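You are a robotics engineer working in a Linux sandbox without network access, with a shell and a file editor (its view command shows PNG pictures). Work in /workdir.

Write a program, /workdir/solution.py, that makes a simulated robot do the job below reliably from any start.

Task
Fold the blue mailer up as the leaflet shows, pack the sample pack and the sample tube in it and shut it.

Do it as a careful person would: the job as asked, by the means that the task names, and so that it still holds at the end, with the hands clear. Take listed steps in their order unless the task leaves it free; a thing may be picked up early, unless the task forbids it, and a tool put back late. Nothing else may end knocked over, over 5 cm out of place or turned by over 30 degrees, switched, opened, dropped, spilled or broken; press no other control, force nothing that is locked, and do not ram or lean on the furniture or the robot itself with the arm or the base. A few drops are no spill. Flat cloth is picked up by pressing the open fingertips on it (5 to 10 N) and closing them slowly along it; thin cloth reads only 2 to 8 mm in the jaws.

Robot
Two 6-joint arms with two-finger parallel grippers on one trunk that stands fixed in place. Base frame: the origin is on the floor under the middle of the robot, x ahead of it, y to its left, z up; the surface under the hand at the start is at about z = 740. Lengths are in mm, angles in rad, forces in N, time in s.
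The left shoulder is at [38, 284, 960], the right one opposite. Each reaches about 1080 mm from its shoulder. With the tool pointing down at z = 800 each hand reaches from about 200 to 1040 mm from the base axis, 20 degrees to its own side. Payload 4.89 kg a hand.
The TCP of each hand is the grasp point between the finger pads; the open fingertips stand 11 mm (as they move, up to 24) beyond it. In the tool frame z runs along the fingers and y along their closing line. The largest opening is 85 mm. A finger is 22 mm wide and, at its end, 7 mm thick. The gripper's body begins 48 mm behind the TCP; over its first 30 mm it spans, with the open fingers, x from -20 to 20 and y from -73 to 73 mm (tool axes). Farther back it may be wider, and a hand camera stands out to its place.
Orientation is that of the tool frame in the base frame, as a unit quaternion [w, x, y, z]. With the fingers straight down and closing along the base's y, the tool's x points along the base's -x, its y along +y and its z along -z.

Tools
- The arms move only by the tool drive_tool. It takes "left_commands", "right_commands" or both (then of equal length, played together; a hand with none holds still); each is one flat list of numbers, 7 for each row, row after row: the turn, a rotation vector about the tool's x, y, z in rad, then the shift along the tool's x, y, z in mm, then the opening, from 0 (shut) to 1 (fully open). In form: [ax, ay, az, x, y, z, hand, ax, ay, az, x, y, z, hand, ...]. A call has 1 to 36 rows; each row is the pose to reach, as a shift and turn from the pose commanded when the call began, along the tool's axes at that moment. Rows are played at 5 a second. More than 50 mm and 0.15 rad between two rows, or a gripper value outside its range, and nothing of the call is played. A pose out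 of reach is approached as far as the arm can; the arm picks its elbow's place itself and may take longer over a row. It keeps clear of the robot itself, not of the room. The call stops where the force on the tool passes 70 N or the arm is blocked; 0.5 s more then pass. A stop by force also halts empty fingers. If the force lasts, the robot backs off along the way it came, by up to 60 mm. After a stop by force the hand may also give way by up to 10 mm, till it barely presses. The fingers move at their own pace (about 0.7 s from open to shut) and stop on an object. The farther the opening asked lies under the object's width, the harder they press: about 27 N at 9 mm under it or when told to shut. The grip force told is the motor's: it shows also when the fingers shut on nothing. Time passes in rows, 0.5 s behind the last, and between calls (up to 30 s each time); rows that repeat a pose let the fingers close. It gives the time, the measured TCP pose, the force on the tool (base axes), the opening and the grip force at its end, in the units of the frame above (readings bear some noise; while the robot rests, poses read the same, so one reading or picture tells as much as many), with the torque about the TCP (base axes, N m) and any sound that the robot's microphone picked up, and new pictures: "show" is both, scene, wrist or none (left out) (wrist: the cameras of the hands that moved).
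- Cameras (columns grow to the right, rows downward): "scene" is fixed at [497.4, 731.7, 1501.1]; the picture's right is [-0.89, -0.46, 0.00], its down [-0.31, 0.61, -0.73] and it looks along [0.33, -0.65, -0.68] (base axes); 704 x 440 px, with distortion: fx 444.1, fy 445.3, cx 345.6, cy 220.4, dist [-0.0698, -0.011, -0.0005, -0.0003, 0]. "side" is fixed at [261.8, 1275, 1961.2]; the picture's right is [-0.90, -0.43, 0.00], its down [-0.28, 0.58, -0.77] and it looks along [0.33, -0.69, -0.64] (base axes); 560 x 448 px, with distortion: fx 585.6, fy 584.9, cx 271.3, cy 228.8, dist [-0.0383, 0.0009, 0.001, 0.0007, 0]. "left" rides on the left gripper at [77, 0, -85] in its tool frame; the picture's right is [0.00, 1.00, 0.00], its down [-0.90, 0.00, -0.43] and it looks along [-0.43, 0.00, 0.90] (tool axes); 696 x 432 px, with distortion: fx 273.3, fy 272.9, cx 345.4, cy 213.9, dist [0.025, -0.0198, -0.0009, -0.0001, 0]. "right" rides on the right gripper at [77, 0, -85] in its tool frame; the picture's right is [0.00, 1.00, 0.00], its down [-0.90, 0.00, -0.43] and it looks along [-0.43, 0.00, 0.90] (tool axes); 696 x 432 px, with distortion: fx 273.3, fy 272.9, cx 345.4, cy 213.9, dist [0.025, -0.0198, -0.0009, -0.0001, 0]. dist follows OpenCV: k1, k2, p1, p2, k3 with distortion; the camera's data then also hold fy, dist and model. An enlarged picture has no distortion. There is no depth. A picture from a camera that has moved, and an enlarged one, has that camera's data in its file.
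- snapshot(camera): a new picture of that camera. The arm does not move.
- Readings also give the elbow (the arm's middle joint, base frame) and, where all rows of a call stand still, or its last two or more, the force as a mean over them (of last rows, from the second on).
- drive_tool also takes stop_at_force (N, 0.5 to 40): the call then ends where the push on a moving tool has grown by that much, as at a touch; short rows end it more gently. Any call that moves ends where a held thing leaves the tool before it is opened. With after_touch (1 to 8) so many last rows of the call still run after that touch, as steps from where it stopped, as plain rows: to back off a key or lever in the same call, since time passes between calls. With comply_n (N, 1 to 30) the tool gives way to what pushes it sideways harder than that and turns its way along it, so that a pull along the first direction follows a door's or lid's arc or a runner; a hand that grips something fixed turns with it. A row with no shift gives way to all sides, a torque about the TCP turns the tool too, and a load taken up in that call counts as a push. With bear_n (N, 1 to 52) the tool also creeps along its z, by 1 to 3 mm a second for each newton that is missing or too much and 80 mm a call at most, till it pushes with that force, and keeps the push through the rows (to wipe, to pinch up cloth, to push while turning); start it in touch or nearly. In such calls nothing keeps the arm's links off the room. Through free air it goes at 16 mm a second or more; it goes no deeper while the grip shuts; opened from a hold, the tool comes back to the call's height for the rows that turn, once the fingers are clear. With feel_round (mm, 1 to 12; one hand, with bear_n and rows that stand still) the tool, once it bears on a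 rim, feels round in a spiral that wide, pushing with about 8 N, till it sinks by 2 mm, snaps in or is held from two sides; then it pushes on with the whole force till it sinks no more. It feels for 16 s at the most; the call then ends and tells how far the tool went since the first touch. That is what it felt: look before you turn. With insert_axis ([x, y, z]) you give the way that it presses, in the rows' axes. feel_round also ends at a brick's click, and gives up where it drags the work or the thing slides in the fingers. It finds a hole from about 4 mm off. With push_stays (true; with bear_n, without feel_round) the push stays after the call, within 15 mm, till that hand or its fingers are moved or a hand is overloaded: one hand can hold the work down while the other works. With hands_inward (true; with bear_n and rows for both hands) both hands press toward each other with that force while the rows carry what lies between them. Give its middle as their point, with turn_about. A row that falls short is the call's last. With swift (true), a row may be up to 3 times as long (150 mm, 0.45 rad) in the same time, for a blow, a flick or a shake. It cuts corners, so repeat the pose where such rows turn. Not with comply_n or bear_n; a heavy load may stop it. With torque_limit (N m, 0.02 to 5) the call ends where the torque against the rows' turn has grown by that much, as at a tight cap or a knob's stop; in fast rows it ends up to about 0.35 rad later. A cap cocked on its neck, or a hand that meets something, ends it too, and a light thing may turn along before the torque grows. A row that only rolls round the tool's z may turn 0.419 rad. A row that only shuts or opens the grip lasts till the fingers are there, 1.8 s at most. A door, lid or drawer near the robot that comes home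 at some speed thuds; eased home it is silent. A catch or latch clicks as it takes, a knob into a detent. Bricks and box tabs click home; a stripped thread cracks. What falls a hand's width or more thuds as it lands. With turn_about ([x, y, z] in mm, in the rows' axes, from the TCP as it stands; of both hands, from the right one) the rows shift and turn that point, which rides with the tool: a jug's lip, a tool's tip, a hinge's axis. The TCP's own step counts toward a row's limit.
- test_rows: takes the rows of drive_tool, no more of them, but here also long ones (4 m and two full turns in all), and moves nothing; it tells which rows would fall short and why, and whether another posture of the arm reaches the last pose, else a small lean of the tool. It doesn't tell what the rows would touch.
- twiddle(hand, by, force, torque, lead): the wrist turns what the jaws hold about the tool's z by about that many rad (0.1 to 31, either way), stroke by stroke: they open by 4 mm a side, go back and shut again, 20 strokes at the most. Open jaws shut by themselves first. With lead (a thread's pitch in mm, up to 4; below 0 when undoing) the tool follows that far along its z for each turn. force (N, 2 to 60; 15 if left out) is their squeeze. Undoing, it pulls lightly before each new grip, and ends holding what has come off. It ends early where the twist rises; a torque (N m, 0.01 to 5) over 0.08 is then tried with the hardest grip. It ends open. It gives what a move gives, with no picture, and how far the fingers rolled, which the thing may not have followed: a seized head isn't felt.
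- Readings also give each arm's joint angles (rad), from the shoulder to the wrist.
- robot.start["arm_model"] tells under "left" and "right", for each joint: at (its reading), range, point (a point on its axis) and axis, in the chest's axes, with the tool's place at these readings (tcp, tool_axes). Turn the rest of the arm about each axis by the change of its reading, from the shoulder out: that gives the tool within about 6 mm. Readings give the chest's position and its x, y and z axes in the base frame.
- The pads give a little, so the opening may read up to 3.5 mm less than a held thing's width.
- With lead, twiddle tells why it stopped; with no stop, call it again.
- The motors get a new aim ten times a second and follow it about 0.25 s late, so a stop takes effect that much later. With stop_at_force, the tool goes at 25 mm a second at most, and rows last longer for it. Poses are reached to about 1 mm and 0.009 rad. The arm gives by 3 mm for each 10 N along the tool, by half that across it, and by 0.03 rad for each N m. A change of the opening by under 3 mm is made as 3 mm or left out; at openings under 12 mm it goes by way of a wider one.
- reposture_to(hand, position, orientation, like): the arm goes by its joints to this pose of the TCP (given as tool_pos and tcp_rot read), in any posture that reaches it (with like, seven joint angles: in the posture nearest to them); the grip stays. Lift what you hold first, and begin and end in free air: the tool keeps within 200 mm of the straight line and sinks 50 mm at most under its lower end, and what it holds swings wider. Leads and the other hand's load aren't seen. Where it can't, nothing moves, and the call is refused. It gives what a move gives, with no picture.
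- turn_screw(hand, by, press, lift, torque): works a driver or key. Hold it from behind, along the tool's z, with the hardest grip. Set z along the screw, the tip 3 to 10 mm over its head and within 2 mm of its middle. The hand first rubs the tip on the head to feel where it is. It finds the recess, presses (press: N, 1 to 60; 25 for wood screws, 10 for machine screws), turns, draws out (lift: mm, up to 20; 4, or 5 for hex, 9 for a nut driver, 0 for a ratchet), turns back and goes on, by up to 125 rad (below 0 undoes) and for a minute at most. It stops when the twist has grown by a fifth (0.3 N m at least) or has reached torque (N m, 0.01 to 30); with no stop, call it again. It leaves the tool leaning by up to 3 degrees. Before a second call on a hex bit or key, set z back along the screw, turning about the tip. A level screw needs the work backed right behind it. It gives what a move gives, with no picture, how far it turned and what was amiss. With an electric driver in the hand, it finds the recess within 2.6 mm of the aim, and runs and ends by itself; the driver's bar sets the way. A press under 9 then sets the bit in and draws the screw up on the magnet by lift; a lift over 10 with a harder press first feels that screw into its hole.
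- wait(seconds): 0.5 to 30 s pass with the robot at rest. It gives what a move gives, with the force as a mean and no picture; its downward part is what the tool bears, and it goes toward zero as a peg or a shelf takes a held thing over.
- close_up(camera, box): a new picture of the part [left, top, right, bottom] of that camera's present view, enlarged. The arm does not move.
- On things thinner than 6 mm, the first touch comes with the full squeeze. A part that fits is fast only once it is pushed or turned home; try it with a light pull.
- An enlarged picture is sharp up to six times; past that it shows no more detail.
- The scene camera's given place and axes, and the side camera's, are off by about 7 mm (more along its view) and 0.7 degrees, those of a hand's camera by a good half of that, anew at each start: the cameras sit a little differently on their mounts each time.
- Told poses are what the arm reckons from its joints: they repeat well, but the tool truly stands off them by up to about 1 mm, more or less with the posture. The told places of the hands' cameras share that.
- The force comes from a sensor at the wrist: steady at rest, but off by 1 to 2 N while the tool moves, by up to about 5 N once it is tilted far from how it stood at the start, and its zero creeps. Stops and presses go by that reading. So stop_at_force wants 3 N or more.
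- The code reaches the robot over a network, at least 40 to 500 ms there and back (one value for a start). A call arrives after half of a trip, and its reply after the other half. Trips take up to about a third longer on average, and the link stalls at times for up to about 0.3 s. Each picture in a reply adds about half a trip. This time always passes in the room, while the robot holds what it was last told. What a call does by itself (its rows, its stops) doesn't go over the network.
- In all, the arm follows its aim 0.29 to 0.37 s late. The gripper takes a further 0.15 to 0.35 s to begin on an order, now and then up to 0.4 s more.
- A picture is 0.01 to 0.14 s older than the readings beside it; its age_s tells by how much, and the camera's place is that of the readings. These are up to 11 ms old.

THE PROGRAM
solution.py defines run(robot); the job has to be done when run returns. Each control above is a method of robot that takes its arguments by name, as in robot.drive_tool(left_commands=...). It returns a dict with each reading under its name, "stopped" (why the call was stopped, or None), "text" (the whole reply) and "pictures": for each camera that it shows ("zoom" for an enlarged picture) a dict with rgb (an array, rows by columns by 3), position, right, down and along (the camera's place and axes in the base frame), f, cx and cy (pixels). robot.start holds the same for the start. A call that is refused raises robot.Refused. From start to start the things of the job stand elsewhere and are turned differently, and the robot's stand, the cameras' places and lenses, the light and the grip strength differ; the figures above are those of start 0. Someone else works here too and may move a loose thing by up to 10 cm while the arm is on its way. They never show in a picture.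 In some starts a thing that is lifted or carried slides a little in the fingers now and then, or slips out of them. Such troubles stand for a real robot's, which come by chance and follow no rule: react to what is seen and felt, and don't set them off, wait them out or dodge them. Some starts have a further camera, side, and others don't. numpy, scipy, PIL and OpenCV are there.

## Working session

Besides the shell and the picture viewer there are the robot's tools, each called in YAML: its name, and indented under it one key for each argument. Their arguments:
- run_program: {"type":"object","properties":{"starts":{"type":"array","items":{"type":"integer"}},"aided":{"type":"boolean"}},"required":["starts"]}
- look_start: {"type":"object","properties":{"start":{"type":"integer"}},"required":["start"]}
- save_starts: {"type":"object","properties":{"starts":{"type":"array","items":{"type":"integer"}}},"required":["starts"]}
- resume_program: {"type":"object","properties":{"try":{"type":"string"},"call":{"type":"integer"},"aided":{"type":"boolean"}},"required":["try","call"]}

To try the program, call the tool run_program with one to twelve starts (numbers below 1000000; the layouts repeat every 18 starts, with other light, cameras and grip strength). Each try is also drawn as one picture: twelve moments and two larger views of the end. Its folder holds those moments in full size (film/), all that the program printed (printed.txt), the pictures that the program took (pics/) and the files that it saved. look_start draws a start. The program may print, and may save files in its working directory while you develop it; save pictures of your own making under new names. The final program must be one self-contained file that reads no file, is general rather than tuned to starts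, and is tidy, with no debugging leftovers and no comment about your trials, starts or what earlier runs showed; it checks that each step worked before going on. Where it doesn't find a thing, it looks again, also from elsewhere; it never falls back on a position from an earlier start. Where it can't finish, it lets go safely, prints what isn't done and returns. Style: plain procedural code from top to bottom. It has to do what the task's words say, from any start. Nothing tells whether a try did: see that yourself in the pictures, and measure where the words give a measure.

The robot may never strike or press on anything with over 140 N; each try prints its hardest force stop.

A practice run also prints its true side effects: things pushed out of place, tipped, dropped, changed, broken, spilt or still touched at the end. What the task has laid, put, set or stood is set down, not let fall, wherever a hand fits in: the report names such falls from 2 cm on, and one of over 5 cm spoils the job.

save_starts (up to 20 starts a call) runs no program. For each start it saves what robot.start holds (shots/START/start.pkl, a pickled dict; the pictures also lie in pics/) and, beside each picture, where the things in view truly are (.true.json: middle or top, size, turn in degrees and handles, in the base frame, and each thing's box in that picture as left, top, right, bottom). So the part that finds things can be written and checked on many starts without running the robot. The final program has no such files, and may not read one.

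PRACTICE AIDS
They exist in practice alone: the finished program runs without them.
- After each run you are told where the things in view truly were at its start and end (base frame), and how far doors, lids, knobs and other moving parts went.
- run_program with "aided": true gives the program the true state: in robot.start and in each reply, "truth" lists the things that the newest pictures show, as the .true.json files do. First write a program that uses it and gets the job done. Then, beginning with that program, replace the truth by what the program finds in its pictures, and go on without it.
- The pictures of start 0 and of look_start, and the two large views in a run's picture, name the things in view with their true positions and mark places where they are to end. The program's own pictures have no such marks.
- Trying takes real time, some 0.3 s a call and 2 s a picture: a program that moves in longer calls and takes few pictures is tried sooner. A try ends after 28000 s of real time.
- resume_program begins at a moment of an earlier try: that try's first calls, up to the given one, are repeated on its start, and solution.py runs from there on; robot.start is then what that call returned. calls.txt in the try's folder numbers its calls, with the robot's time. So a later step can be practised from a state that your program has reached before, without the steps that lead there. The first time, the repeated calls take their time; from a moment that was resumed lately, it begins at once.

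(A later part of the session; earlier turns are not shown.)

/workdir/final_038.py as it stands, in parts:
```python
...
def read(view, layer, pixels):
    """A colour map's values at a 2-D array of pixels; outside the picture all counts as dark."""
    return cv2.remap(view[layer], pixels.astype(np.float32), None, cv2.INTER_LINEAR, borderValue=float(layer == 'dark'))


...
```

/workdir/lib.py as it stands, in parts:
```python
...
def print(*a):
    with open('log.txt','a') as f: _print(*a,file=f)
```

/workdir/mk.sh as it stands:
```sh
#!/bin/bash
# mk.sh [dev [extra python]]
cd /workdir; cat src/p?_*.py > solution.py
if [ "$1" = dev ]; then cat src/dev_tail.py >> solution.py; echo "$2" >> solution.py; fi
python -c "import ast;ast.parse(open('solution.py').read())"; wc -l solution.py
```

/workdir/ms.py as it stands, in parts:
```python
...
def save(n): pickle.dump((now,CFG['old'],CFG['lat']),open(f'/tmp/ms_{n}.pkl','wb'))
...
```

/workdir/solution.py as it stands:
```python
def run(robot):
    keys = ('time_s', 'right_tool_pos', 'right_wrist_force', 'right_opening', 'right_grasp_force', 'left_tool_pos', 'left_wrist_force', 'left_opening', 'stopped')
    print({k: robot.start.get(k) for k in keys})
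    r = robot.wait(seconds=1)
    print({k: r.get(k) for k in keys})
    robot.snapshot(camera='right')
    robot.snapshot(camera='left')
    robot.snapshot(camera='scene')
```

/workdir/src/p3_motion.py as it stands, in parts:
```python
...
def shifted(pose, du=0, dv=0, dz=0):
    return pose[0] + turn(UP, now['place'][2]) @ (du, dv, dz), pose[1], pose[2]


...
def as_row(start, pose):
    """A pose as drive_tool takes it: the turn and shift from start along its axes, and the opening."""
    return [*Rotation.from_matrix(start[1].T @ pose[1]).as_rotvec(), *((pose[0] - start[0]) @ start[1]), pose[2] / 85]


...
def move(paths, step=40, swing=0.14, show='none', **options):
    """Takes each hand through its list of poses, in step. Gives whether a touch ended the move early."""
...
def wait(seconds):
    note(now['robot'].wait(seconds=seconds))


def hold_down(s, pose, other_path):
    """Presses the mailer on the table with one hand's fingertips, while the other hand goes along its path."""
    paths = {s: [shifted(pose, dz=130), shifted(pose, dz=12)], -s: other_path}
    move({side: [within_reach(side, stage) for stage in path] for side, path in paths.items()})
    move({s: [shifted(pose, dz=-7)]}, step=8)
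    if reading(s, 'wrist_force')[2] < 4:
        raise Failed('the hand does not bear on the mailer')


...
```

```bash
cd /workdir && cp final_038.py solution.py && python - <<'E'
import glob,re,collections
stats=collections.defaultdict(lambda:[0,0]); ex=[]
for f in sorted(glob.glob('runs/03[1-5]_*/log.txt')):
    L=open(f).read().splitlines(); step=None; rows=[]
    for l in L:
        if l.startswith('=='): step=l.split(' after')[0][3:]
        m=re.match(r'\s+(\d+) ([\d.]+) (\w+):(\d+) (.*)\| l\[(.*?)\]w([\d.]+) r\[(.*?)\]w([\d.]+)(.*)',l)
        if m: rows.append((step,float(m[2]),m[3],int(m[4]),[(int(m[6].split(',')[2]),float(m[7])),(int(m[8].split(',')[2]),float(m[9]))],m[10],m[5]))
    for i in range(1,len(rows)-4):
        a,b=rows[i-1],rows[i]
        if a[2]==b[2]=='hold_down' and b[3]==a[3]+1:
            h=0 if b[4][0][0]>b[4][1][0] else 1
            seq=[r[4][h] for r in rows[i-1:i+4]]
            dev=abs(seq[1][1]-seq[0][1])>2.5 or b[1]-a[1]>1.95
            stats[b[0]][0]+=1; stats[b[0]][1]+=dev
            if dev: ex.append((f[5:16],b[0][:22],round(b[1]-a[1],1),seq,['S' if 'held' in r[5] else '-' for r in rows[i:i+4]]))
for k,v in stats.items(): print(k,v)
for e in ex[:45]: print(*e[:3],' '.join(f'{a}N/{b}' for a,b in e[3]),''.join(e[4]))
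print(len(ex))
E
```

```text
4 crease the back wall [29, 4]
5 fold the back wall up [26, 0]
6 fold the front wall up [26, 3]
7 fold the left ears in [26, 6]
8 fold the right ears in [26, 8]
9 crease the left side [26, 2]
10 crease the right side [26, 0]
11 close the left side [52, 2]
12 close the right side [26, 0]
13 fold the left wing [26, 3]
14 fold the right wing [26, 11]
17 fold the tuck flap [26, 1]
18 shut the lid [30, 4]
031_start36 4 crease the back wall 2.5 0N/50.4 11N/42.0 12N/51.1 11N/51.1 0N/49.9 ---S
031_start37 6 fold the front wall  1.4 0N/70.4 13N/73.2 12N/72.8 12N/72.8 12N/72.8 ----
031_start37 7 fold the left ears i 2.6 0N/36.3 13N/38.1 13N/38.1 12N/38.1 13N/38.1 ----
031_start37 11 close the left side 2.2 0N/24.5 15N/25.1 16N/25.1 15N/25.1 15N/25.1 ----
031_start38 9 crease the left side 2.3 0N/24.4 15N/24.8 14N/24.8 15N/24.8 15N/24.8 ----
031_start38 17 fold the tuck flap 2.5 0N/40.4 13N/38.8 12N/41.2 11N/41.2 10N/41.2 ----
031_start40 8 fold the right ears  2.5 0N/36.5 11N/35.1 12N/35.5 13N/35.5 13N/35.5 ----
031_start41 14 fold the right wing 2.4 0N/44.7 14N/45.1 14N/45.1 14N/45.1 14N/45.1 ----
031_start41 18 shut the lid 2.5 -1N/40.3 10N/40.3 10N/40.3 9N/40.3 10N/40.3 ----
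031_start42 7 fold the left ears i 2.4 0N/36.3 14N/37.0 14N/37.0 14N/37.0 14N/37.0 ----
031_start42 8 fold the right ears  2.3 0N/37.0 13N/35.6 13N/35.6 13N/35.6 12N/35.6 ----
031_start42 13 fold the left wing 2.0 1N/44.6 7N/43.9 17N/43.9 17N/43.6 17N/43.6 ----
031_start45 4 crease the back wall 2.3 0N/50.4 11N/52.0 12N/50.4 12N/50.4 0N/49.2 ----
031_start45 7 fold the left ears i 2.2 0N/36.3 14N/36.8 7N/34.5 16N/36.8 15N/36.8 -S--
031_start45 8 fold the right ears  2.3 0N/36.3 13N/38.0 14N/36.1 14N/36.1 14N/36.1 ----
031_start45 13 fold the left wing 2.3 0N/44.4 14N/43.9 13N/43.9 13N/43.9 13N/43.9 ----
031_start45 14 fold the right wing 2.7 0N/44.4 16N/36.3 12N/43.9 12N/43.9 12N/43.9 ----
031_start48 4 crease the back wall 2.2 0N/50.4 12N/50.0 12N/50.0 12N/50.0 0N/49.2 ----
031_start48 7 fold the left ears i 2.6 0N/36.4 14N/36.8 12N/37.2 12N/37.2 12N/37.2 ----
031_start48 14 fold the right wing 2.5 0N/44.4 16N/45.6 14N/45.6 14N/45.6 14N/45.6 ----
031_start48 18 shut the lid 2.5 0N/40.8 11N/40.0 11N/39.6 11N/39.6 11N/39.6 ----
034_start43 14 fold the right wing 2.2 0N/44.9 13N/45.1 14N/45.1 13N/44.9 13N/45.1 ----
034_start44 4 crease the back wall 2.3 0N/50.5 14N/51.6 14N/51.6 14N/51.3 0N/50.5 ---S
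034_start44 6 fold the front wall  2.4 0N/70.5 14N/71.6 12N/71.3 12N/71.3 13N/71.6 ----
034_start44 18 shut the lid 2.9 0N/40.5 11N/39.7 11N/39.7 11N/39.7 11N/39.7 ----
034_start46 7 fold the left ears i 2.1 0N/36.8 15N/37.2 14N/36.8 15N/36.8 15N/36.8 ----
034_start46 9 crease the left side 2.4 0N/24.4 16N/24.4 17N/24.4 18N/24.4 18N/24.4 ----
034_start46 11 close the left side 2.8 0N/24.4 16N/24.4 16N/24.4 16N/24.4 16N/24.4 ----
034_start46 13 fold the left wing 2.0 0N/44.5 18N/37.2 14N/45.2 14N/45.2 14N/44.9 ----
034_start46 14 fold the right wing 2.3 0N/44.5 14N/44.5 13N/44.5 14N/44.5 13N/44.5 ----
034_start47 8 fold the right ears  2.3 0N/36.5 16N/28.9 13N/37.6 13N/37.6 13N/37.6 ----
034_start47 14 fold the right wing 2.4 0N/44.5 14N/45.2 14N/45.2 13N/45.2 12N/45.2 ----
034_start52 8 fold the right ears  2.4 0N/36.5 14N/37.2 14N/37.2 14N/37.2 14N/37.2 ----
034_start52 14 fold the right wing 2.3 0N/44.5 16N/45.2 16N/45.2 16N/45.2 16N/45.2 ----
034_start63 6 fold the front wall  2.0 0N/70.4 15N/70.8 4N/69.5 15N/71.5 15N/71.9 -S--
034_start63 8 fold the right ears  2.1 0N/36.7 14N/36.1 13N/35.6 13N/35.6 13N/35.6 ----
034_start63 14 fold the right wing 2.2 0N/44.9 16N/36.1 13N/45.5 11N/45.1 11N/45.1 ----
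035_start55 8 fold the right ears  2.2 1N/36.5 13N/36.9 13N/36.9 14N/36.9 13N/36.9 ----
035_start56 18 shut the lid 2.5 2N/40.7 15N/40.7 15N/40.7 15N/40.7 15N/40.7 ----
035_start59 14 fold the right wing 1.9 0N/44.5 14N/36.5 13N/43.5 13N/43.5 13N/43.5 ----
035_start60 7 fold the left ears i 2.3 0N/36.5 13N/36.9 13N/36.9 13N/36.9 13N/36.9 ----
035_start61 8 fold the right ears  2.2 0N/36.3 18N/27.5 13N/35.2 13N/35.2 12N/35.2 ----
035_start61 14 fold the right wing 2.0 0N/44.9 13N/45.1 13N/45.1 13N/45.1 13N/45.1 ----
035_start65 14 fold the right wing 2.2 1N/44.4 14N/44.0 14N/44.0 14N/44.0 14N/44.0 ----
44
```

```bash
cd /workdir && python - <<'E'
from PIL import Image,ImageDraw
import glob,os
W,H=232,144
def sheet(n,cam,count,skip):
    P=sorted(glob.glob(f'runs/039_start{n}/pics/*_{cam}.png'))[-count-skip:-skip]
    return [(n,p) for p in P]
L=sheet(130,'left',12,2)+sheet(138,'right',12,3)
o=Image.new('RGB',(6*W,4*H))
for i,(n,p) in enumerate(L):
    m=Image.open(p).resize((W,H)); ImageDraw.Draw(m).text((3,3),f'{n} {os.path.basename(p)}',fill=(255,0,0)); o.paste(m,(i%6*W,i//6*H))
o.save('pics/w.png')
E
sed -n 186,222p runs/039_start130/calls.txt | tr '\n' ';' | sed 's/ s drive_tool//g'
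```

```text
186 566.6;187 568.0;188 569.9;189 572.1;190 574.4;191 575.7 s wait;192 577.1;193 581.9;194 584.1;195 586.2;196 588.8;197 592.7;198 594.6;199 596.5;200 598.7;201 601.2;202 602.5 s wait;203 603.9;204 606.5;205 608.3;206 610.1;207 612.1;208 614.8;209 618.5;210 620.4;211 622.2;212 624.5;213 626.7;214 628.0 s wait;215 629.5;216 631.1;217 635.9;218 637.9;219 639.8;220 642.8;221 645.4;222 649.2;
```

View /workdir/pics/w.png

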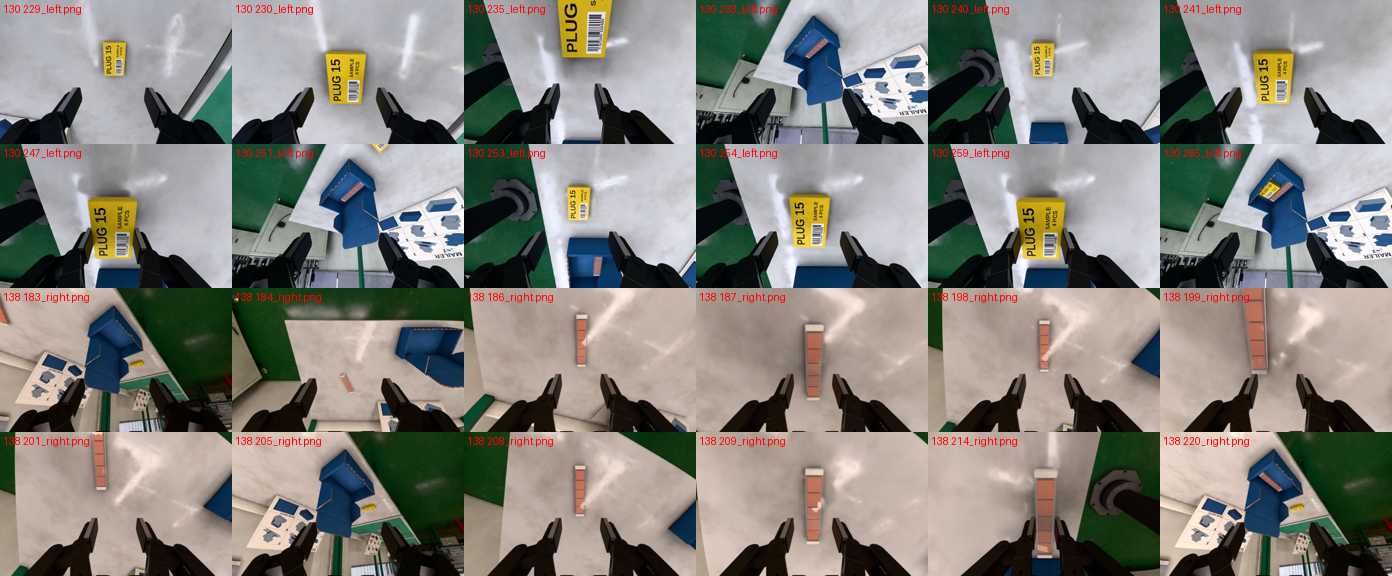

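```bash
cd /workdir && python - <<'E'
f='src/p3_motion.py'
t=open(f).read()
old="    move({s: [shifted(pose, dz=-7)]}, step=8)\n"
new=old+"    wait(1.5)   # the fingers settle under the load\n"
assert t.count(old)==1
open(f,'w').write(t.replace(old,new))
E
./mk.sh; diff final_038.py solution.py; cp solution.py final_043.py
```

```text
1303 solution.py
562a563
>     wait(1.5)   # the fingers settle under the load
```

run_program:
  starts: [142,143,144,145,146,147,148,149,150,151,152,153]

```text
start 142: the program ran to its end; ended at 927 s after 472 calls; force stops 0; side effects: none; picture: runs/043_start142/film.png
truly, at the start (base frame, mm): blue mailer middle [704.0, 94.0, 741.0], turned -87.0 degrees; sample pack middle [906.0, 374.0, 749.0], turned 177.0 degrees; blue mailer inside top [708.0, 94.0, 743.0], turned -87.0 degrees; sample tube middle [719.0, -324.0, 748.0], turned -150.0 degrees; blue mailer left inner wall middle [691.0, 298.0, 741.0], turned to 0.0 degrees (shut 90.0, open 0.0); blue mailer left wall top middle [694.0, 263.0, 741.0], turned to 0.0 degrees (shut 90.0, open 0.0); blue mailer left outer wall middle [696.0, 229.0, 741.0], turned to 0.0 degrees (shut 90.0, open 0.0); blue mailer left front ear middle [605.0, 215.0, 741.0], turned to -0.0 degrees (shut 90.0, open 0.0); blue mailer right inner wall middle [716.0, -110.0, 741.0], turned to 0.0 degrees (shut 90.0, open 0.0); blue mailer right front ear middle [620.0, -39.0, 741.0], turned to -0.0 degrees (shut 90.0, open 0.0); blue mailer right wall top middle [714.0, -76.0, 741.0], turned to 0.0 degrees (shut 90.0, open 0.0); blue mailer right outer wall middle [712.0, -41.0, 741.0], turned to 0.0 degrees (shut 90.0, open 0.0); blue mailer left back ear middle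 [788.0, 227.0, 741.0], turned to 0.0 degrees (shut 90.0, open 0.0); blue mailer front wall middle [611.0, 88.0, 741.0], turned to 0.0 degrees (shut 90.0, open 0.0); blue mailer right back ear middle [803.0, -28.0, 741.0], turned to 0.0 degrees (shut 90.0, open 0.0); blue mailer left lid wing middle [882.0, 220.0, 741.0], turned to 0.0 degrees (shut 90.0, open 0.0)
truly, at the end (base frame, mm): blue mailer middle [714.0, -4.0, 741.0], turned -89.0 degrees; sample pack middle [906.0, 374.0, 749.0], turned 177.0 degrees; blue mailer inside top [718.0, -4.0, 743.0], turned -89.0 degrees; sample tube middle [729.0, -221.0, 753.0], turned -97.0 degrees; blue mailer left lid wing middle [750.0, 86.0, 865.0], turned to 96.7 degrees (shut 90.0, open 0.0); blue mailer right lid wing middle [753.0, -92.0, 865.0], turned to 97.1 degrees (shut 90.0, open 0.0); blue mailer tuck flap middle [774.0, -3.0, 952.0], turned to 0.1 degrees (shut 90.0, open 0.0); blue mailer left wall top middle [713.0, 96.0, 805.0], turned to 88.7 degrees (shut 90.0, open 0.0); blue mailer right wall top middle [716.0, -104.0, 805.0], turned to 86.9 degrees (shut 90.0, open 0.0); blue mailer left front ear middle [679.0, 96.0, 772.0], turned to 89.5 degrees (shut 90.0, open 0.0); blue mailer right front ear middle [682.0, -104.0, 772.0], turned to 89.5 degrees (shut 90.0, open 0.0); blue mailer lid middle [775.0, -3.0, 864.0], turned to 0.1 degrees (shut 90.0, open 0.0); blue mailer left outer wall middle [713.0, 100.0, 773.0], turned to 89.6 degrees (shut 90.0, open 0.0); blue mailer left inner wall middle [713.0, 93.0, 774.0], turned to 90.6 degrees (shut 90.0, open 0.0); blue mailer right outer wall middle [716.0, -107.0, 773.0], turned to 89.6 degrees (shut 90.0, open 0.0); blue mailer right inner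 wall middle [716.0, -100.0, 774.0], turned to 92.5 degrees (shut 90.0, open 0.0)
truly, parts that move: blue mailer left inner wall turns from 90 (shut) to 0 (open) degrees: 0 at the start, -0.8 to 109.6 on the way, 90.6 at the end; blue mailer left wall top turns from 90 (shut) to 0 (open) degrees: 0 at the start, 0 to 95.2 on the way, 88.7 at the end; blue mailer left outer wall turns from 90 (shut) to 0 (open) degrees: 0 at the start, 0 to 89.9 on the way, 89.6 at the end; blue mailer left front ear turns from 90 (shut) to 0 (open) degrees: -0 at the start, -15.7 to 160.5 on the way, 89.5 at the end; blue mailer right inner wall turns from 90 (shut) to 0 (open) degrees: 0 at the start, -0.6 to 108.3 on the way, 92.5 at the end; blue mailer right front ear turns from 90 (shut) to 0 (open) degrees: -0 at the start, -15.7 to 158.2 on the way, 89.5 at the end; blue mailer right wall top turns from 90 (shut) to 0 (open) degrees: 0 at the start, 0 to 98.4 on the way, 86.9 at the end; blue mailer right outer wall turns from 90 (shut) to 0 (open) degrees: 0 at the start, 0 to 90.1 on the way, 89.6 at the end
pack the tube: the sample tube slipped out of the fingers
pack the tube: the sample tube could not be gripped
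pack the tube: the sample tube could not be gripped
pack the tube: the sample tube could not be gripped
pack the tube: the sample tube could not be gripped
pack the tube: the sample tube could not be gripped
Not done: pack the tube, pack the pack, fold the tuck flap, shut the lid.

start 143: the program ran to its end; ended at 603 s after 225 calls; force stops 0; side effects: none; picture: runs/043_start143/film.png
truly, at the start (base frame, mm): blue mailer middle [713.0, -33.0, 741.0], turned -95.0 degrees; sample pack middle [739.0, 266.0, 749.0], turned -25.0 degrees; blue mailer inside top [717.0, -33.0, 743.0], turned -95.0 degrees; sample tube middle [945.0, -298.0, 748.0], turned -164.0 degrees; blue mailer right inner wall middle [695.0, -236.0, 741.0], turned to 0.0 degrees (shut 90.0, open 0.0); blue mailer left inner wall middle [732.0, 171.0, 741.0], turned to 0.0 degrees (shut 90.0, open 0.0); blue mailer left front ear middle [633.0, 103.0, 741.0], turned to -0.0 degrees (shut 90.0, open 0.0); blue mailer right wall top middle [698.0, -202.0, 741.0], turned to 0.0 degrees (shut 90.0, open 0.0); blue mailer left wall top middle [729.0, 137.0, 741.0], turned to 0.0 degrees (shut 90.0, open 0.0); blue mailer left outer wall middle [725.0, 102.0, 741.0], turned to 0.0 degrees (shut 90.0, open 0.0); blue mailer right outer wall middle [701.0, -167.0, 741.0], turned to 0.0 degrees (shut 90.0, open 0.0); blue mailer right front ear middle [610.0, -151.0, 741.0], turned to -0.0 degrees (shut 90.0, open 0.0); blue mailer right back ear middle [793.0, -168.0, 741.0], turned to 0.0 degrees (shut 90.0, open 0.0); blue mailer left back ear middle [816.0, 86.0, 741.0], turned to 0.0 degrees (shut 90.0, open 0.0); blue mailer front wall middle [621.0, -24.0,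 741.0], turned to 0.0 degrees (shut 90.0, open 0.0); blue mailer right lid wing middle [887.0, -164.0, 741.0], turned to 0.0 degrees (shut 90.0, open 0.0)
truly, at the end (base frame, mm): blue mailer middle [721.0, 0.0, 741.0], turned -90.0 degrees; sample pack middle [708.0, -14.0, 752.0], turned -90.0 degrees; blue mailer inside top [725.0, 0.0, 743.0], turned -90.0 degrees; sample tube middle [754.0, 8.0, 751.0], turned -89.0 degrees; blue mailer right wall top middle [722.0, -100.0, 804.0], turned to 92.3 degrees (shut 90.0, open 0.0); blue mailer left wall top middle [720.0, 101.0, 804.0], turned to 92.9 degrees (shut 90.0, open 0.0); blue mailer right front ear middle [687.0, -100.0, 772.0], turned to 89.5 degrees (shut 90.0, open 0.0); blue mailer left front ear middle [686.0, 100.0, 772.0], turned to 89.5 degrees (shut 90.0, open 0.0); blue mailer right lid wing middle [722.0, -89.0, 779.0], turned to 97.2 degrees (shut 90.0, open 0.0); blue mailer left lid wing middle [721.0, 89.0, 779.0], turned to 97.9 degrees (shut 90.0, open 0.0); blue mailer right outer wall middle [722.0, -103.0, 773.0], turned to 89.6 degrees (shut 90.0, open 0.0); blue mailer left outer wall middle [720.0, 104.0, 773.0], turned to 89.6 degrees (shut 90.0, open 0.0); blue mailer right inner wall middle [722.0, -96.0, 773.0], turned to 87.0 degrees (shut 90.0, open 0.0); blue mailer left inner wall middle [720.0, 97.0, 773.0], turned to 86.5 degrees (shut 90.0, open 0.0); blue mailer lid middle [721.0, 0.0, 802.0], turned to 91.0 degrees (shut 90.0, open 0.0); blue mailer left back ear middle [754.0, 101.0, 771.0], turned to 89.6 degrees (shut 90.0, open 0.0)
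truly, parts that move: blue mailer right inner wall turns from 90 (shut) to 0 (open) degrees: 0 at the start, -0.9 to 98.9 on the way, 87 at the end; blue mailer left inner wall turns from 90 (shut) to 0 (open) degrees: 0 at the start, -0.9 to 100.9 on the way, 86.5 at the end; blue mailer left front ear turns from 90 (shut) to 0 (open) degrees: -0 at the start, -25.8 to 157.2 on the way, 89.5 at the end; blue mailer right wall top turns from 90 (shut) to 0 (open) degrees: 0 at the start, -0.3 to 99.5 on the way, 92.3 at the end; blue mailer left wall top turns from 90 (shut) to 0 (open) degrees: 0 at the start, 0 to 98 on the way, 92.9 at the end; blue mailer left outer wall turns from 90 (shut) to 0 (open) degrees: 0 at the start, 0 to 90.4 on the way, 89.6 at the end; blue mailer right outer wall turns from 90 (shut) to 0 (open) degrees: 0 at the start, 0 to 90.3 on the way, 89.6 at the end; blue mailer right front ear turns from 90 (shut) to 0 (open) degrees: -0 at the start, -25.8 to 162.1 on the way, 89.5 at the end
The mailer is folded, packed and shut.

start 144: the program ran to its end; ended at 616 s after 229 calls; force stops 0; side effects: none; picture: runs/043_start144/film.png
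truly, at the start (base frame, mm): blue mailer middle [823.0, 76.0, 741.0], turned 140.0 degrees; sample pack middle [708.0, 411.0, 749.0], turned 123.0 degrees; blue mailer inside top [820.0, 73.0, 743.0], turned 140.0 degrees; sample tube middle [944.0, -314.0, 748.0], turned 65.0 degrees; blue mailer right inner wall middle [667.0, 208.0, 741.0], turned to 0.0 degrees (shut 90.0, open 0.0); blue mailer right wall top middle [693.0, 186.0, 741.0], turned to 0.0 degrees (shut 90.0, open 0.0); blue mailer right outer wall middle [720.0, 164.0, 741.0], turned to 0.0 degrees (shut 90.0, open 0.0); blue mailer right front ear middle [785.0, 229.0, 741.0], turned to -0.0 degrees (shut 90.0, open 0.0); blue mailer right back ear middle [666.0, 89.0, 741.0], turned to 0.0 degrees (shut 90.0, open 0.0); blue mailer right lid wing middle [615.0, 10.0, 741.0], turned to 0.0 degrees (shut 90.0, open 0.0); blue mailer front wall middle [883.0, 147.0, 741.0], turned to 0.0 degrees (shut 90.0, open 0.0); blue mailer back wall middle [763.0, 5.0, 741.0], turned to -0.0 degrees (shut 90.0, open 0.0)
truly, at the end (base frame, mm): blue mailer middle [721.0, -1.0, 741.0], turned -89.0 degrees; sample pack middle [708.0, -17.0, 752.0], turned 91.0 degrees; sample tube middle [755.0, 3.0, 751.0], turned 90.0 degrees; blue mailer left wall top middle [719.0, 99.0, 804.0], turned to 92.7 degrees (shut 90.0, open 0.0); blue mailer right wall top middle [722.0, -101.0, 805.0], turned to 89.5 degrees (shut 90.0, open 0.0); blue mailer right front ear middle [687.0, -101.0, 772.0], turned to 89.5 degrees (shut 90.0, open 0.0); blue mailer left front ear middle [685.0, 99.0, 772.0], turned to 89.5 degrees (shut 90.0, open 0.0); blue mailer left lid wing middle [720.0, 88.0, 779.0], turned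 to 97.1 degrees (shut 90.0, open 0.0); blue mailer right lid wing middle [722.0, -89.0, 779.0], turned to 99.1 degrees (shut 90.0, open 0.0); blue mailer left outer wall middle [719.0, 103.0, 773.0], turned to 89.6 degrees (shut 90.0, open 0.0); blue mailer right outer wall middle [722.0, -105.0, 773.0], turned to 89.6 degrees (shut 90.0, open 0.0); blue mailer right inner wall middle [722.0, -97.0, 774.0], turned to 89.8 degrees (shut 90.0, open 0.0); blue mailer left inner wall middle [719.0, 95.0, 773.0], turned to 86.7 degrees (shut 90.0, open 0.0); blue mailer lid middle [721.0, -1.0, 802.0], turned to 91.1 degrees (shut 90.0, open 0.0); blue mailer left back ear middle [753.0, 100.0, 771.0], turned to 89.6 degrees (shut 90.0, open 0.0); blue mailer right back ear middle [755.0, -101.0, 771.0], turned to 89.6 degrees (shut 90.0, open 0.0)
truly, parts that move: blue mailer right inner wall turns from 90 (shut) to 0 (open) degrees: 0 at the start, -0.7 to 109.3 on the way, 89.8 at the end; blue mailer right wall top turns from 90 (shut) to 0 (open) degrees: 0 at the start, 0 to 98.5 on the way, 89.5 at the end; blue mailer right outer wall turns from 90 (shut) to 0 (open) degrees: 0 at the start, -0.3 to 90.4 on the way, 89.6 at the end; blue mailer right front ear turns from 90 (shut) to 0 (open) degrees: -0 at the start, -24.2 to 161 on the way, 89.5 at the end; blue mailer right back ear turns from 90 (shut) to 0 (open) degrees: 0 at the start, -9.1 to 157 on the way, 89.6 at the end; blue mailer right lid wing turns from 90 (shut) to 0 (open) degrees: 0 at the start, 0 to 172 on the way, 99.1 at the end; blue mailer front wall turns from 90 (shut) to 0 (open) degrees: 0 at the start, 0 to 145.1 on the way, 89.3 at the end; blue mailer back wall turns from 90 (shut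) to 0 (open) degrees: -0 at the start, -0 to 144.1 on the way, 91.1 at the end
The mailer is folded, packed and shut.

start 145: the program ran to its end; ended at 641 s after 214 calls; force stops 0; side effects: none; picture: runs/043_start145/film.png
truly, at the start (base frame, mm): blue mailer middle [729.0, 58.0, 741.0], turned -114.0 degrees; sample pack middle [698.0, 376.0, 749.0], turned 166.0 degrees; blue mailer inside top [733.0, 57.0, 743.0], turned -114.0 degrees; sample tube middle [756.0, -350.0, 748.0], turned -64.0 degrees; blue mailer left front ear middle [697.0, 212.0, 741.0], turned to -0.0 degrees (shut 90.0, open 0.0); blue mailer left inner wall middle [812.0, 245.0, 741.0], turned to 0.0 degrees (shut 90.0, open 0.0); blue mailer left wall top middle [798.0, 213.0, 741.0], turned to 0.0 degrees (shut 90.0, open 0.0); blue mailer left outer wall middle [784.0, 182.0, 741.0], turned to 0.0 degrees (shut 90.0, open 0.0); blue mailer front wall middle [644.0, 96.0, 741.0], turned to 0.0 degrees (shut 90.0, open 0.0); blue mailer left back ear middle [864.0, 137.0, 741.0], turned to 0.0 degrees (shut 90.0, open 0.0); blue mailer right inner wall middle [646.0, -128.0, 741.0], turned to 0.0 degrees (shut 90.0, open 0.0); blue mailer right wall top middle [660.0, -97.0, 741.0], turned to 0.0 degrees (shut 90.0, open 0.0); blue mailer right outer wall middle [674.0, -65.0, 741.0], turned to 0.0 degrees (shut 90.0, open 0.0); blue mailer right front ear middle [593.0, -21.0, 741.0], turned to -0.0 degrees (shut 90.0, open 0.0); blue mailer right back ear middle [761.0, -95.0, 741.0], turned to 0.0 degrees (shut 90.0, open 0.0); blue mailer back wall middle [814.0, 20.0, 741.0], turned to -0.0 degrees (shut 90.0, open 0.0)
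truly, at the end (base frame, mm): blue mailer middle [720.0, 2.0, 741.0], turned -90.0 degrees; sample pack middle [709.0, -13.0, 752.0], turned 90.0 degrees; sample tube middle [756.0, 8.0, 751.0], turned -90.0 degrees; blue mailer right wall top middle [721.0, -99.0, 805.0], turned to 89.1 degrees (shut 90.0, open 0.0); blue mailer left wall top middle [720.0, 102.0, 804.0], turned to 91.5 degrees (shut 90.0, open 0.0); blue mailer left front ear middle [686.0, 102.0, 772.0], turned to 89.5 degrees (shut 90.0, open 0.0); blue mailer right front ear middle [686.0, -99.0, 772.0], turned to 89.5 degrees (shut 90.0, open 0.0); blue mailer left lid wing middle [720.0, 90.0, 779.0], turned to 100.0 degrees (shut 90.0, open 0.0); blue mailer right lid wing middle [721.0, -86.0, 779.0], turned to 99.7 degrees (shut 90.0, open 0.0); blue mailer left outer wall middle [720.0, 105.0, 773.0], turned to 89.6 degrees (shut 90.0, open 0.0); blue mailer right outer wall middle [721.0, -102.0, 773.0], turned to 89.6 degrees (shut 90.0, open 0.0); blue mailer right inner wall middle [721.0, -95.0, 774.0], turned to 90.2 degrees (shut 90.0, open 0.0); blue mailer left inner wall middle [720.0, 98.0, 773.0], turned to 87.8 degrees (shut 90.0, open 0.0); blue mailer lid middle [721.0, 2.0, 802.0], turned to 91.1 degrees (shut 90.0, open 0.0); blue mailer left back ear middle [753.0, 102.0, 771.0], turned to 89.6 degrees (shut 90.0, open 0.0); blue mailer front wall middle [658.0, 1.0, 773.0], turned to 89.3 degrees (shut 90.0, open 0.0)
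truly, parts that move: blue mailer left front ear turns from 90 (shut) to 0 (open) degrees: -0 at the start, -22.6 to 158 on the way, 89.5 at the end; blue mailer left inner wall turns from 90 (shut) to 0 (open) degrees: 0 at the start, 0 to 98.9 on the way, 87.8 at the end; blue mailer left wall top turns from 90 (shut) to 0 (open) degrees: 0 at the start, 0 to 98.6 on the way, 91.5 at the end; blue mailer left outer wall turns from 90 (shut) to 0 (open) degrees: 0 at the start, 0 to 90.4 on the way, 89.6 at the end; blue mailer front wall turns from 90 (shut) to 0 (open) degrees: 0 at the start, 0 to 144.5 on the way, 89.3 at the end; blue mailer left back ear turns from 90 (shut) to 0 (open) degrees: 0 at the start, -24.5 to 158.8 on the way, 89.6 at the end; blue mailer right inner wall turns from 90 (shut) to 0 (open) degrees: 0 at the start, -1.1 to 99.2 on the way, 90.2 at the end; blue mailer right wall top turns from 90 (shut) to 0 (open) degrees: 0 at the start, 0 to 98.5 on the way, 89.1 at the end
The mailer is folded, packed and shut.

start 146: the program ran to its end; ended at 594 s after 219 calls; force stops 0; side effects: none; picture: runs/043_start146/film.png
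truly, at the start (base frame, mm): blue mailer middle [760.0, 2.0, 741.0], turned -63.0 degrees; sample pack middle [717.0, 403.0, 749.0], turned 158.0 degrees; blue mailer inside top [764.0, 4.0, 743.0], turned -63.0 degrees; sample tube middle [766.0, -338.0, 748.0], turned -49.0 degrees; blue mailer left inner wall middle [669.0, 185.0, 741.0], turned to 0.0 degrees (shut 90.0, open 0.0); blue mailer left wall top middle [684.0, 154.0, 741.0], turned to 0.0 degrees (shut 90.0, open 0.0); blue mailer right front ear middle [736.0, -153.0, 741.0], turned to -0.0 degrees (shut 90.0, open 0.0); blue mailer left outer wall middle [700.0, 123.0, 741.0], turned to 0.0 degrees (shut 90.0, open 0.0); blue mailer front wall middle [678.0, -39.0, 741.0], turned to 0.0 degrees (shut 90.0, open 0.0); blue mailer left front ear middle [621.0, 75.0, 741.0], turned to -0.0 degrees (shut 90.0, open 0.0); blue mailer left back ear middle [785.0, 157.0, 741.0], turned to 0.0 degrees (shut 90.0, open 0.0); blue mailer right outer wall middle [821.0, -118.0, 741.0], turned to 0.0 degrees (shut 90.0, open 0.0); blue mailer right wall top middle [837.0, -149.0, 741.0], turned to 0.0 degrees (shut 90.0, open 0.0); blue mailer right inner wall middle [852.0, -180.0, 741.0], turned to 0.0 degrees (shut 90.0, open 0.0); blue mailer left lid wing middle [874.0, 189.0, 741.0], turned to 0.0 degrees (shut 90.0, open 0.0)
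truly, at the end (base frame, mm): blue mailer middle [721.0, 0.0, 741.0], turned -89.0 degrees; sample pack middle [710.0, -15.0, 752.0], turned 92.0 degrees; blue mailer inside top [725.0, 0.0, 743.0], turned -89.0 degrees; sample tube middle [756.0, 5.0, 751.0], turned -89.0 degrees; blue mailer left wall top middle [719.0, 100.0, 805.0], turned to 88.9 degrees (shut 90.0, open 0.0); blue mailer right wall top middle [724.0, -100.0, 805.0], turned to 89.2 degrees (shut 90.0, open 0.0); blue mailer left front ear middle [685.0, 100.0, 772.0], turned to 89.5 degrees (shut 90.0, open 0.0); blue mailer right front ear middle [689.0, -101.0, 772.0], turned to 89.5 degrees (shut 90.0, open 0.0); blue mailer left lid wing middle [720.0, 89.0, 779.0], turned to 97.5 degrees (shut 90.0, open 0.0); blue mailer right lid wing middle [724.0, -89.0, 779.0], turned to 98.0 degrees (shut 90.0, open 0.0); blue mailer left outer wall middle [719.0, 104.0, 773.0], turned to 89.6 degrees (shut 90.0, open 0.0); blue mailer left inner wall middle [719.0, 96.0, 774.0], turned to 90.5 degrees (shut 90.0, open 0.0); blue mailer right outer wall middle [724.0, -103.0, 773.0], turned to 89.6 degrees (shut 90.0, open 0.0); blue mailer right inner wall middle [724.0, -96.0, 774.0], turned to 90.1 degrees (shut 90.0, open 0.0); blue mailer lid middle [722.0, 0.0, 803.0], turned to 90.8 degrees (shut 90.0, open 0.0); blue mailer left back ear middle [753.0, 101.0, 771.0], turned to 89.6 degrees (shut 90.0, open 0.0)
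truly, parts that move: blue mailer left inner wall turns from 90 (shut) to 0 (open) degrees: 0 at the start, -0.8 to 109.3 on the way, 90.5 at the end; blue mailer left wall top turns from 90 (shut) to 0 (open) degrees: 0 at the start, 0 to 98.6 on the way, 88.9 at the end; blue mailer right front ear turns from 90 (shut) to 0 (open) degrees: -0 at the start, -18.4 to 160.4 on the way, 89.5 at the end; blue mailer left outer wall turns from 90 (shut) to 0 (open) degrees: 0 at the start, 0 to 90.4 on the way, 89.6 at the end; blue mailer front wall turns from 90 (shut) to 0 (open) degrees: 0 at the start, 0 to 143 on the way, 89.3 at the end; blue mailer left front ear turns from 90 (shut) to 0 (open) degrees: -0 at the start, -18.4 to 160.9 on the way, 89.5 at the end; blue mailer left back ear turns from 90 (shut) to 0 (open) degrees: 0 at the start, -24.9 to 156.8 on the way, 89.6 at the end; blue mailer right outer wall turns from 90 (shut) to 0 (open) degrees: 0 at the start, 0 to 90 on the way, 89.6 at the end
The mailer is folded, packed and shut.

start 147: the program ran to its end; ended at 637 s after 244 calls; force stops 0; side effects: none; picture: runs/043_start147/film.png
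truly, at the start (base frame, mm): blue mailer middle [759.0, 23.0, 741.0], turned -63.0 degrees; sample pack middle [705.0, 383.0, 749.0], turned -156.0 degrees; blue mailer inside top [762.0, 25.0, 743.0], turned -63.0 degrees; sample tube middle [782.0, -297.0, 748.0], turned 141.0 degrees; blue mailer left inner wall middle [666.0, 205.0, 741.0], turned to 0.0 degrees (shut 90.0, open 0.0); blue mailer right front ear middle [734.0, -132.0, 741.0], turned to -0.0 degrees (shut 90.0, open 0.0); blue mailer left wall top middle [682.0, 174.0, 741.0], turned to 0.0 degrees (shut 90.0, open 0.0); blue mailer left outer wall middle [698.0, 143.0, 741.0], turned to 0.0 degrees (shut 90.0, open 0.0); blue mailer left back ear middle [783.0, 178.0, 741.0], turned to 0.0 degrees (shut 90.0, open 0.0); blue mailer front wall middle [676.0, -19.0, 741.0], turned to 0.0 degrees (shut 90.0, open 0.0); blue mailer left front ear middle [619.0, 95.0, 741.0], turned to -0.0 degrees (shut 90.0, open 0.0); blue mailer right wall top middle [835.0, -129.0, 741.0], turned to 0.0 degrees (shut 90.0, open 0.0); blue mailer right inner wall middle [851.0, -160.0, 741.0], turned to 0.0 degrees (shut 90.0, open 0.0); blue mailer right outer wall middle [819.0, -98.0, 741.0], turned to 0.0 degrees (shut 90.0, open 0.0); blue mailer left lid wing middle [872.0, 209.0, 741.0], turned to 0.0 degrees (shut 90.0, open 0.0)
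truly, at the end (base frame, mm): blue mailer middle [722.0, 1.0, 741.0], turned -89.0 degrees; sample pack middle [710.0, -14.0, 752.0], turned 91.0 degrees; blue mailer inside top [726.0, 1.0, 743.0], turned -89.0 degrees; sample tube middle [758.0, 7.0, 751.0], turned -87.0 degrees; blue mailer left wall top middle [720.0, 102.0, 804.0], turned to 93.1 degrees (shut 90.0, open 0.0); blue mailer right wall top middle [724.0, -99.0, 805.0], turned to 87.2 degrees (shut 90.0, open 0.0); blue mailer left front ear middle [686.0, 101.0, 772.0], turned to 89.5 degrees (shut 90.0, open 0.0); blue mailer right front ear middle [690.0, -99.0, 772.0], turned to 89.5 degrees (shut 90.0, open 0.0); blue mailer left lid wing middle [721.0, 90.0, 779.0], turned to 97.6 degrees (shut 90.0, open 0.0); blue mailer right lid wing middle [724.0, -88.0, 779.0], turned to 97.3 degrees (shut 90.0, open 0.0); blue mailer left outer wall middle [720.0, 105.0, 773.0], turned to 89.6 degrees (shut 90.0, open 0.0); blue mailer left inner wall middle [720.0, 98.0, 773.0], turned to 86.2 degrees (shut 90.0, open 0.0); blue mailer right outer wall middle [724.0, -102.0, 773.0], turned to 89.6 degrees (shut 90.0, open 0.0); blue mailer right inner wall middle [724.0, -95.0, 774.0], turned to 92.2 degrees (shut 90.0, open 0.0); blue mailer lid middle [723.0, 1.0, 802.0], turned to 91.2 degrees (shut 90.0, open 0.0); blue mailer left back ear middle [753.0, 102.0, 771.0], turned to 89.6 degrees (shut 90.0, open 0.0)
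truly, parts that move: blue mailer left inner wall turns from 90 (shut) to 0 (open) degrees: 0 at the start, -0.6 to 109.4 on the way, 86.2 at the end; blue mailer right front ear turns from 90 (shut) to 0 (open) degrees: -0 at the start, -22.7 to 159.5 on the way, 89.5 at the end; blue mailer left wall top turns from 90 (shut) to 0 (open) degrees: 0 at the start, -0.1 to 98.1 on the way, 93.1 at the end; blue mailer left outer wall turns from 90 (shut) to 0 (open) degrees: 0 at the start, 0 to 90.3 on the way, 89.6 at the end; blue mailer left back ear turns from 90 (shut) to 0 (open) degrees: 0 at the start, -22.7 to 159.1 on the way, 89.6 at the end; blue mailer front wall turns from 90 (shut) to 0 (open) degrees: 0 at the start, 0 to 144.6 on the way, 89.3 at the end; blue mailer left front ear turns from 90 (shut) to 0 (open) degrees: -0 at the start, -22.7 to 159.6 on the way, 89.5 at the end; blue mailer right wall top turns from 90 (shut) to 0 (open) degrees: 0 at the start, 0 to 98.3 on the way, 87.2 at the end
The mailer is folded, packed and shut.

start 148: the program ran to its end; ended at 668 s after 234 calls; force stops 0; side effects: none; picture: runs/043_start148/film.png
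truly, at the start (base frame, mm): blue mailer middle [820.0, 30.0, 741.0], turned 32.0 degrees; sample pack middle [808.0, 428.0, 749.0], turned -172.0 degrees; blue mailer inside top [818.0, 33.0, 743.0], turned 32.0 degrees; sample tube middle [747.0, -313.0, 748.0], turned -56.0 degrees; blue mailer left front ear middle [761.0, -116.0, 741.0], turned to -0.0 degrees (shut 90.0, open 0.0); blue mailer left inner wall middle [647.0, -78.0, 741.0], turned to 0.0 degrees (shut 90.0, open 0.0); blue mailer tuck flap middle [676.0, 261.0, 741.0], turned to -0.0 degrees (shut 90.0, open 0.0); blue mailer left wall top middle [676.0, -60.0, 741.0], turned to 0.0 degrees (shut 90.0, open 0.0); blue mailer left outer wall middle [705.0, -42.0, 741.0], turned to 0.0 degrees (shut 90.0, open 0.0); blue mailer lid middle [722.0, 186.0, 741.0], turned to -0.0 degrees (shut 90.0, open 0.0); blue mailer left lid wing middle [624.0, 126.0, 741.0], turned to 0.0 degrees (shut 90.0, open 0.0); blue mailer right lid wing middle [820.0, 248.0, 741.0], turned to 0.0 degrees (shut 90.0, open 0.0); blue mailer front wall middle [869.0, -49.0, 741.0], turned to 0.0 degrees (shut 90.0, open 0.0); blue mailer left back ear middle [663.0, 40.0, 741.0], turned to 0.0 degrees (shut 90.0, open 0.0)
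truly, at the end (base frame, mm): blue mailer middle [722.0, 1.0, 741.0], turned -90.0 degrees; sample pack middle [708.0, -14.0, 752.0], turned 90.0 degrees; blue mailer inside top [726.0, 1.0, 743.0], turned -90.0 degrees; sample tube middle [758.0, 6.0, 751.0], turned -90.0 degrees; blue mailer left wall top middle [721.0, 101.0, 804.0], turned to 91.8 degrees (shut 90.0, open 0.0); blue mailer right wall top middle [722.0, -100.0, 805.0], turned to 88.9 degrees (shut 90.0, open 0.0); blue mailer left front ear middle [687.0, 101.0, 772.0], turned to 89.7 degrees (shut 90.0, open 0.0); blue mailer left lid wing middle [722.0, 90.0, 779.0], turned to 97.6 degrees (shut 90.0, open 0.0); blue mailer right lid wing middle [723.0, -88.0, 779.0], turned to 99.0 degrees (shut 90.0, open 0.0); blue mailer left outer wall middle [721.0, 104.0, 773.0], turned to 89.6 degrees (shut 90.0, open 0.0); blue mailer right outer wall middle [722.0, -103.0, 773.0], turned to 89.6 degrees (shut 90.0, open 0.0); blue mailer left inner wall middle [721.0, 97.0, 773.0], turned to 87.5 degrees (shut 90.0, open 0.0); blue mailer right inner wall middle [722.0, -96.0, 774.0], turned to 90.4 degrees (shut 90.0, open 0.0); blue mailer lid middle [722.0, 1.0, 802.0], turned to 91.2 degrees (shut 90.0, open 0.0); blue mailer left back ear middle [755.0, 101.0, 771.0], turned to 89.6 degrees (shut 90.0, open 0.0); blue mailer right back ear middle [756.0, -99.0, 771.0], turned to 89.6 degrees (shut 90.0, open 0.0)
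truly, parts that move: blue mailer left front ear turns from 90 (shut) to 0 (open) degrees: -0 at the start, -23 to 159 on the way, 89.7 at the end; blue mailer left inner wall turns from 90 (shut) to 0 (open) degrees: 0 at the start, -0.6 to 108.3 on the way, 87.5 at the end; blue mailer tuck flap turns from 90 (shut) to 0 (open) degrees: -0 at the start, -0 to 113.8 on the way, 88.4 at the end; blue mailer left wall top turns from 90 (shut) to 0 (open) degrees: 0 at the start, -0.3 to 98 on the way, 91.8 at the end; blue mailer left outer wall turns from 90 (shut) to 0 (open) degrees: 0 at the start, -0.5 to 90.5 on the way, 89.6 at the end; blue mailer lid turns from 90 (shut) to 0 (open) degrees: -0 at the start, -9.9 to 91.2 on the way, 91.2 at the end; blue mailer left lid wing turns from 90 (shut) to 0 (open) degrees: 0 at the start, 0 to 169.2 on the way, 97.6 at the end; blue mailer right lid wing turns from 90 (shut) to 0 (open) degrees: 0 at the start, 0 to 169.8 on the way, 99 at the end
The mailer is folded, packed and shut.

start 149: the program ran to its end; ended at 569 s after 214 calls; force stops 0; side effects: none; picture: runs/043_start149/film.png
truly, at the start (base frame, mm): blue mailer middle [718.0, -52.0, 741.0], turned -96.0 degrees; sample pack middle [843.0, 305.0, 749.0], turned -1.0 degrees; blue mailer inside top [722.0, -52.0, 743.0], turned -96.0 degrees; sample tube middle [859.0, -289.0, 748.0], turned 163.0 degrees; blue mailer right front ear middle [612.0, -168.0, 741.0], turned to -0.0 degrees (shut 90.0, open 0.0); blue mailer right inner wall middle [695.0, -255.0, 741.0], turned to 0.0 degrees (shut 90.0, open 0.0); blue mailer right wall top middle [699.0, -221.0, 741.0], turned to 0.0 degrees (shut 90.0, open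 0.0); blue mailer right outer wall middle [703.0, -186.0, 741.0], turned to 0.0 degrees (shut 90.0, open 0.0); blue mailer front wall middle [625.0, -41.0, 741.0], turned to 0.0 degrees (shut 90.0, open 0.0); blue mailer right back ear middle [795.0, -189.0, 741.0], turned to 0.0 degrees (shut 90.0, open 0.0); blue mailer back wall middle [810.0, -62.0, 741.0], turned to -0.0 degrees (shut 90.0, open 0.0); blue mailer right lid wing middle [889.0, -187.0, 741.0], turned to 0.0 degrees (shut 90.0, open 0.0); blue mailer left front ear middle [641.0, 85.0, 741.0], turned to -0.0 degrees (shut 90.0, open 0.0); blue mailer lid middle [901.0, -72.0, 741.0], turned to -0.0 degrees (shut 90.0, open 0.0); blue mailer left outer wall middle [733.0, 82.0, 741.0], turned to 0.0 degrees (shut 90.0, open 0.0)
truly, at the end (base frame, mm): blue mailer middle [721.0, 0.0, 741.0], turned -89.0 degrees; sample pack middle [707.0, -16.0, 752.0], turned -88.0 degrees; blue mailer inside top [725.0, 0.0, 743.0], turned -89.0 degrees; sample tube middle [754.0, 7.0, 751.0], turned -90.0 degrees; blue mailer left wall top middle [719.0, 100.0, 805.0], turned to 90.3 degrees (shut 90.0, open 0.0); blue mailer right wall top middle [722.0, -100.0, 805.0], turned to 89.3 degrees (shut 90.0, open 0.0); blue mailer left front ear middle [684.0, 99.0, 772.0], turned to 89.5 degrees (shut 90.0, open 0.0); blue mailer right front ear middle [688.0, -101.0, 772.0], turned to 89.5 degrees (shut 90.0, open 0.0); blue mailer left lid wing middle [719.0, 89.0, 779.0], turned to 97.5 degrees (shut 90.0, open 0.0); blue mailer right lid wing middle [722.0, -88.0, 779.0], turned to 99.2 degrees (shut 90.0, open 0.0); blue mailer left outer wall middle [719.0, 103.0, 773.0], turned to 89.6 degrees (shut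 90.0, open 0.0); blue mailer right outer wall middle [722.0, -104.0, 773.0], turned to 89.6 degrees (shut 90.0, open 0.0); blue mailer left inner wall middle [719.0, 96.0, 773.0], turned to 89.1 degrees (shut 90.0, open 0.0); blue mailer right inner wall middle [722.0, -96.0, 774.0], turned to 90.0 degrees (shut 90.0, open 0.0); blue mailer lid middle [721.0, 0.0, 803.0], turned to 90.7 degrees (shut 90.0, open 0.0); blue mailer left back ear middle [752.0, 101.0, 771.0], turned to 89.6 degrees (shut 90.0, open 0.0)
truly, parts that move: blue mailer right front ear turns from 90 (shut) to 0 (open) degrees: -0 at the start, -22 to 163.3 on the way, 89.5 at the end; blue mailer right inner wall turns from 90 (shut) to 0 (open) degrees: 0 at the start, -1.1 to 109.6 on the way, 90 at the end; blue mailer right wall top turns from 90 (shut) to 0 (open) degrees: 0 at the start, -0.1 to 99.5 on the way, 89.3 at the end; blue mailer right outer wall turns from 90 (shut) to 0 (open) degrees: 0 at the start, 0 to 90.3 on the way, 89.6 at the end; blue mailer front wall turns from 90 (shut) to 0 (open) degrees: 0 at the start, 0 to 144.3 on the way, 89.2 at the end; blue mailer right back ear turns from 90 (shut) to 0 (open) degrees: 0 at the start, -10.1 to 155.3 on the way, 89.6 at the end; blue mailer back wall turns from 90 (shut) to 0 (open) degrees: -0 at the start, -0 to 144.7 on the way, 91.1 at the end; blue mailer right lid wing turns from 90 (shut) to 0 (open) degrees: 0 at the start, 0 to 172 on the way, 99.2 at the end
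The mailer is folded, packed and shut.

start 150: the program ran to its end; ended at 625 s after 227 calls; force stops 0; side effects: none; picture: runs/043_start150/film.png
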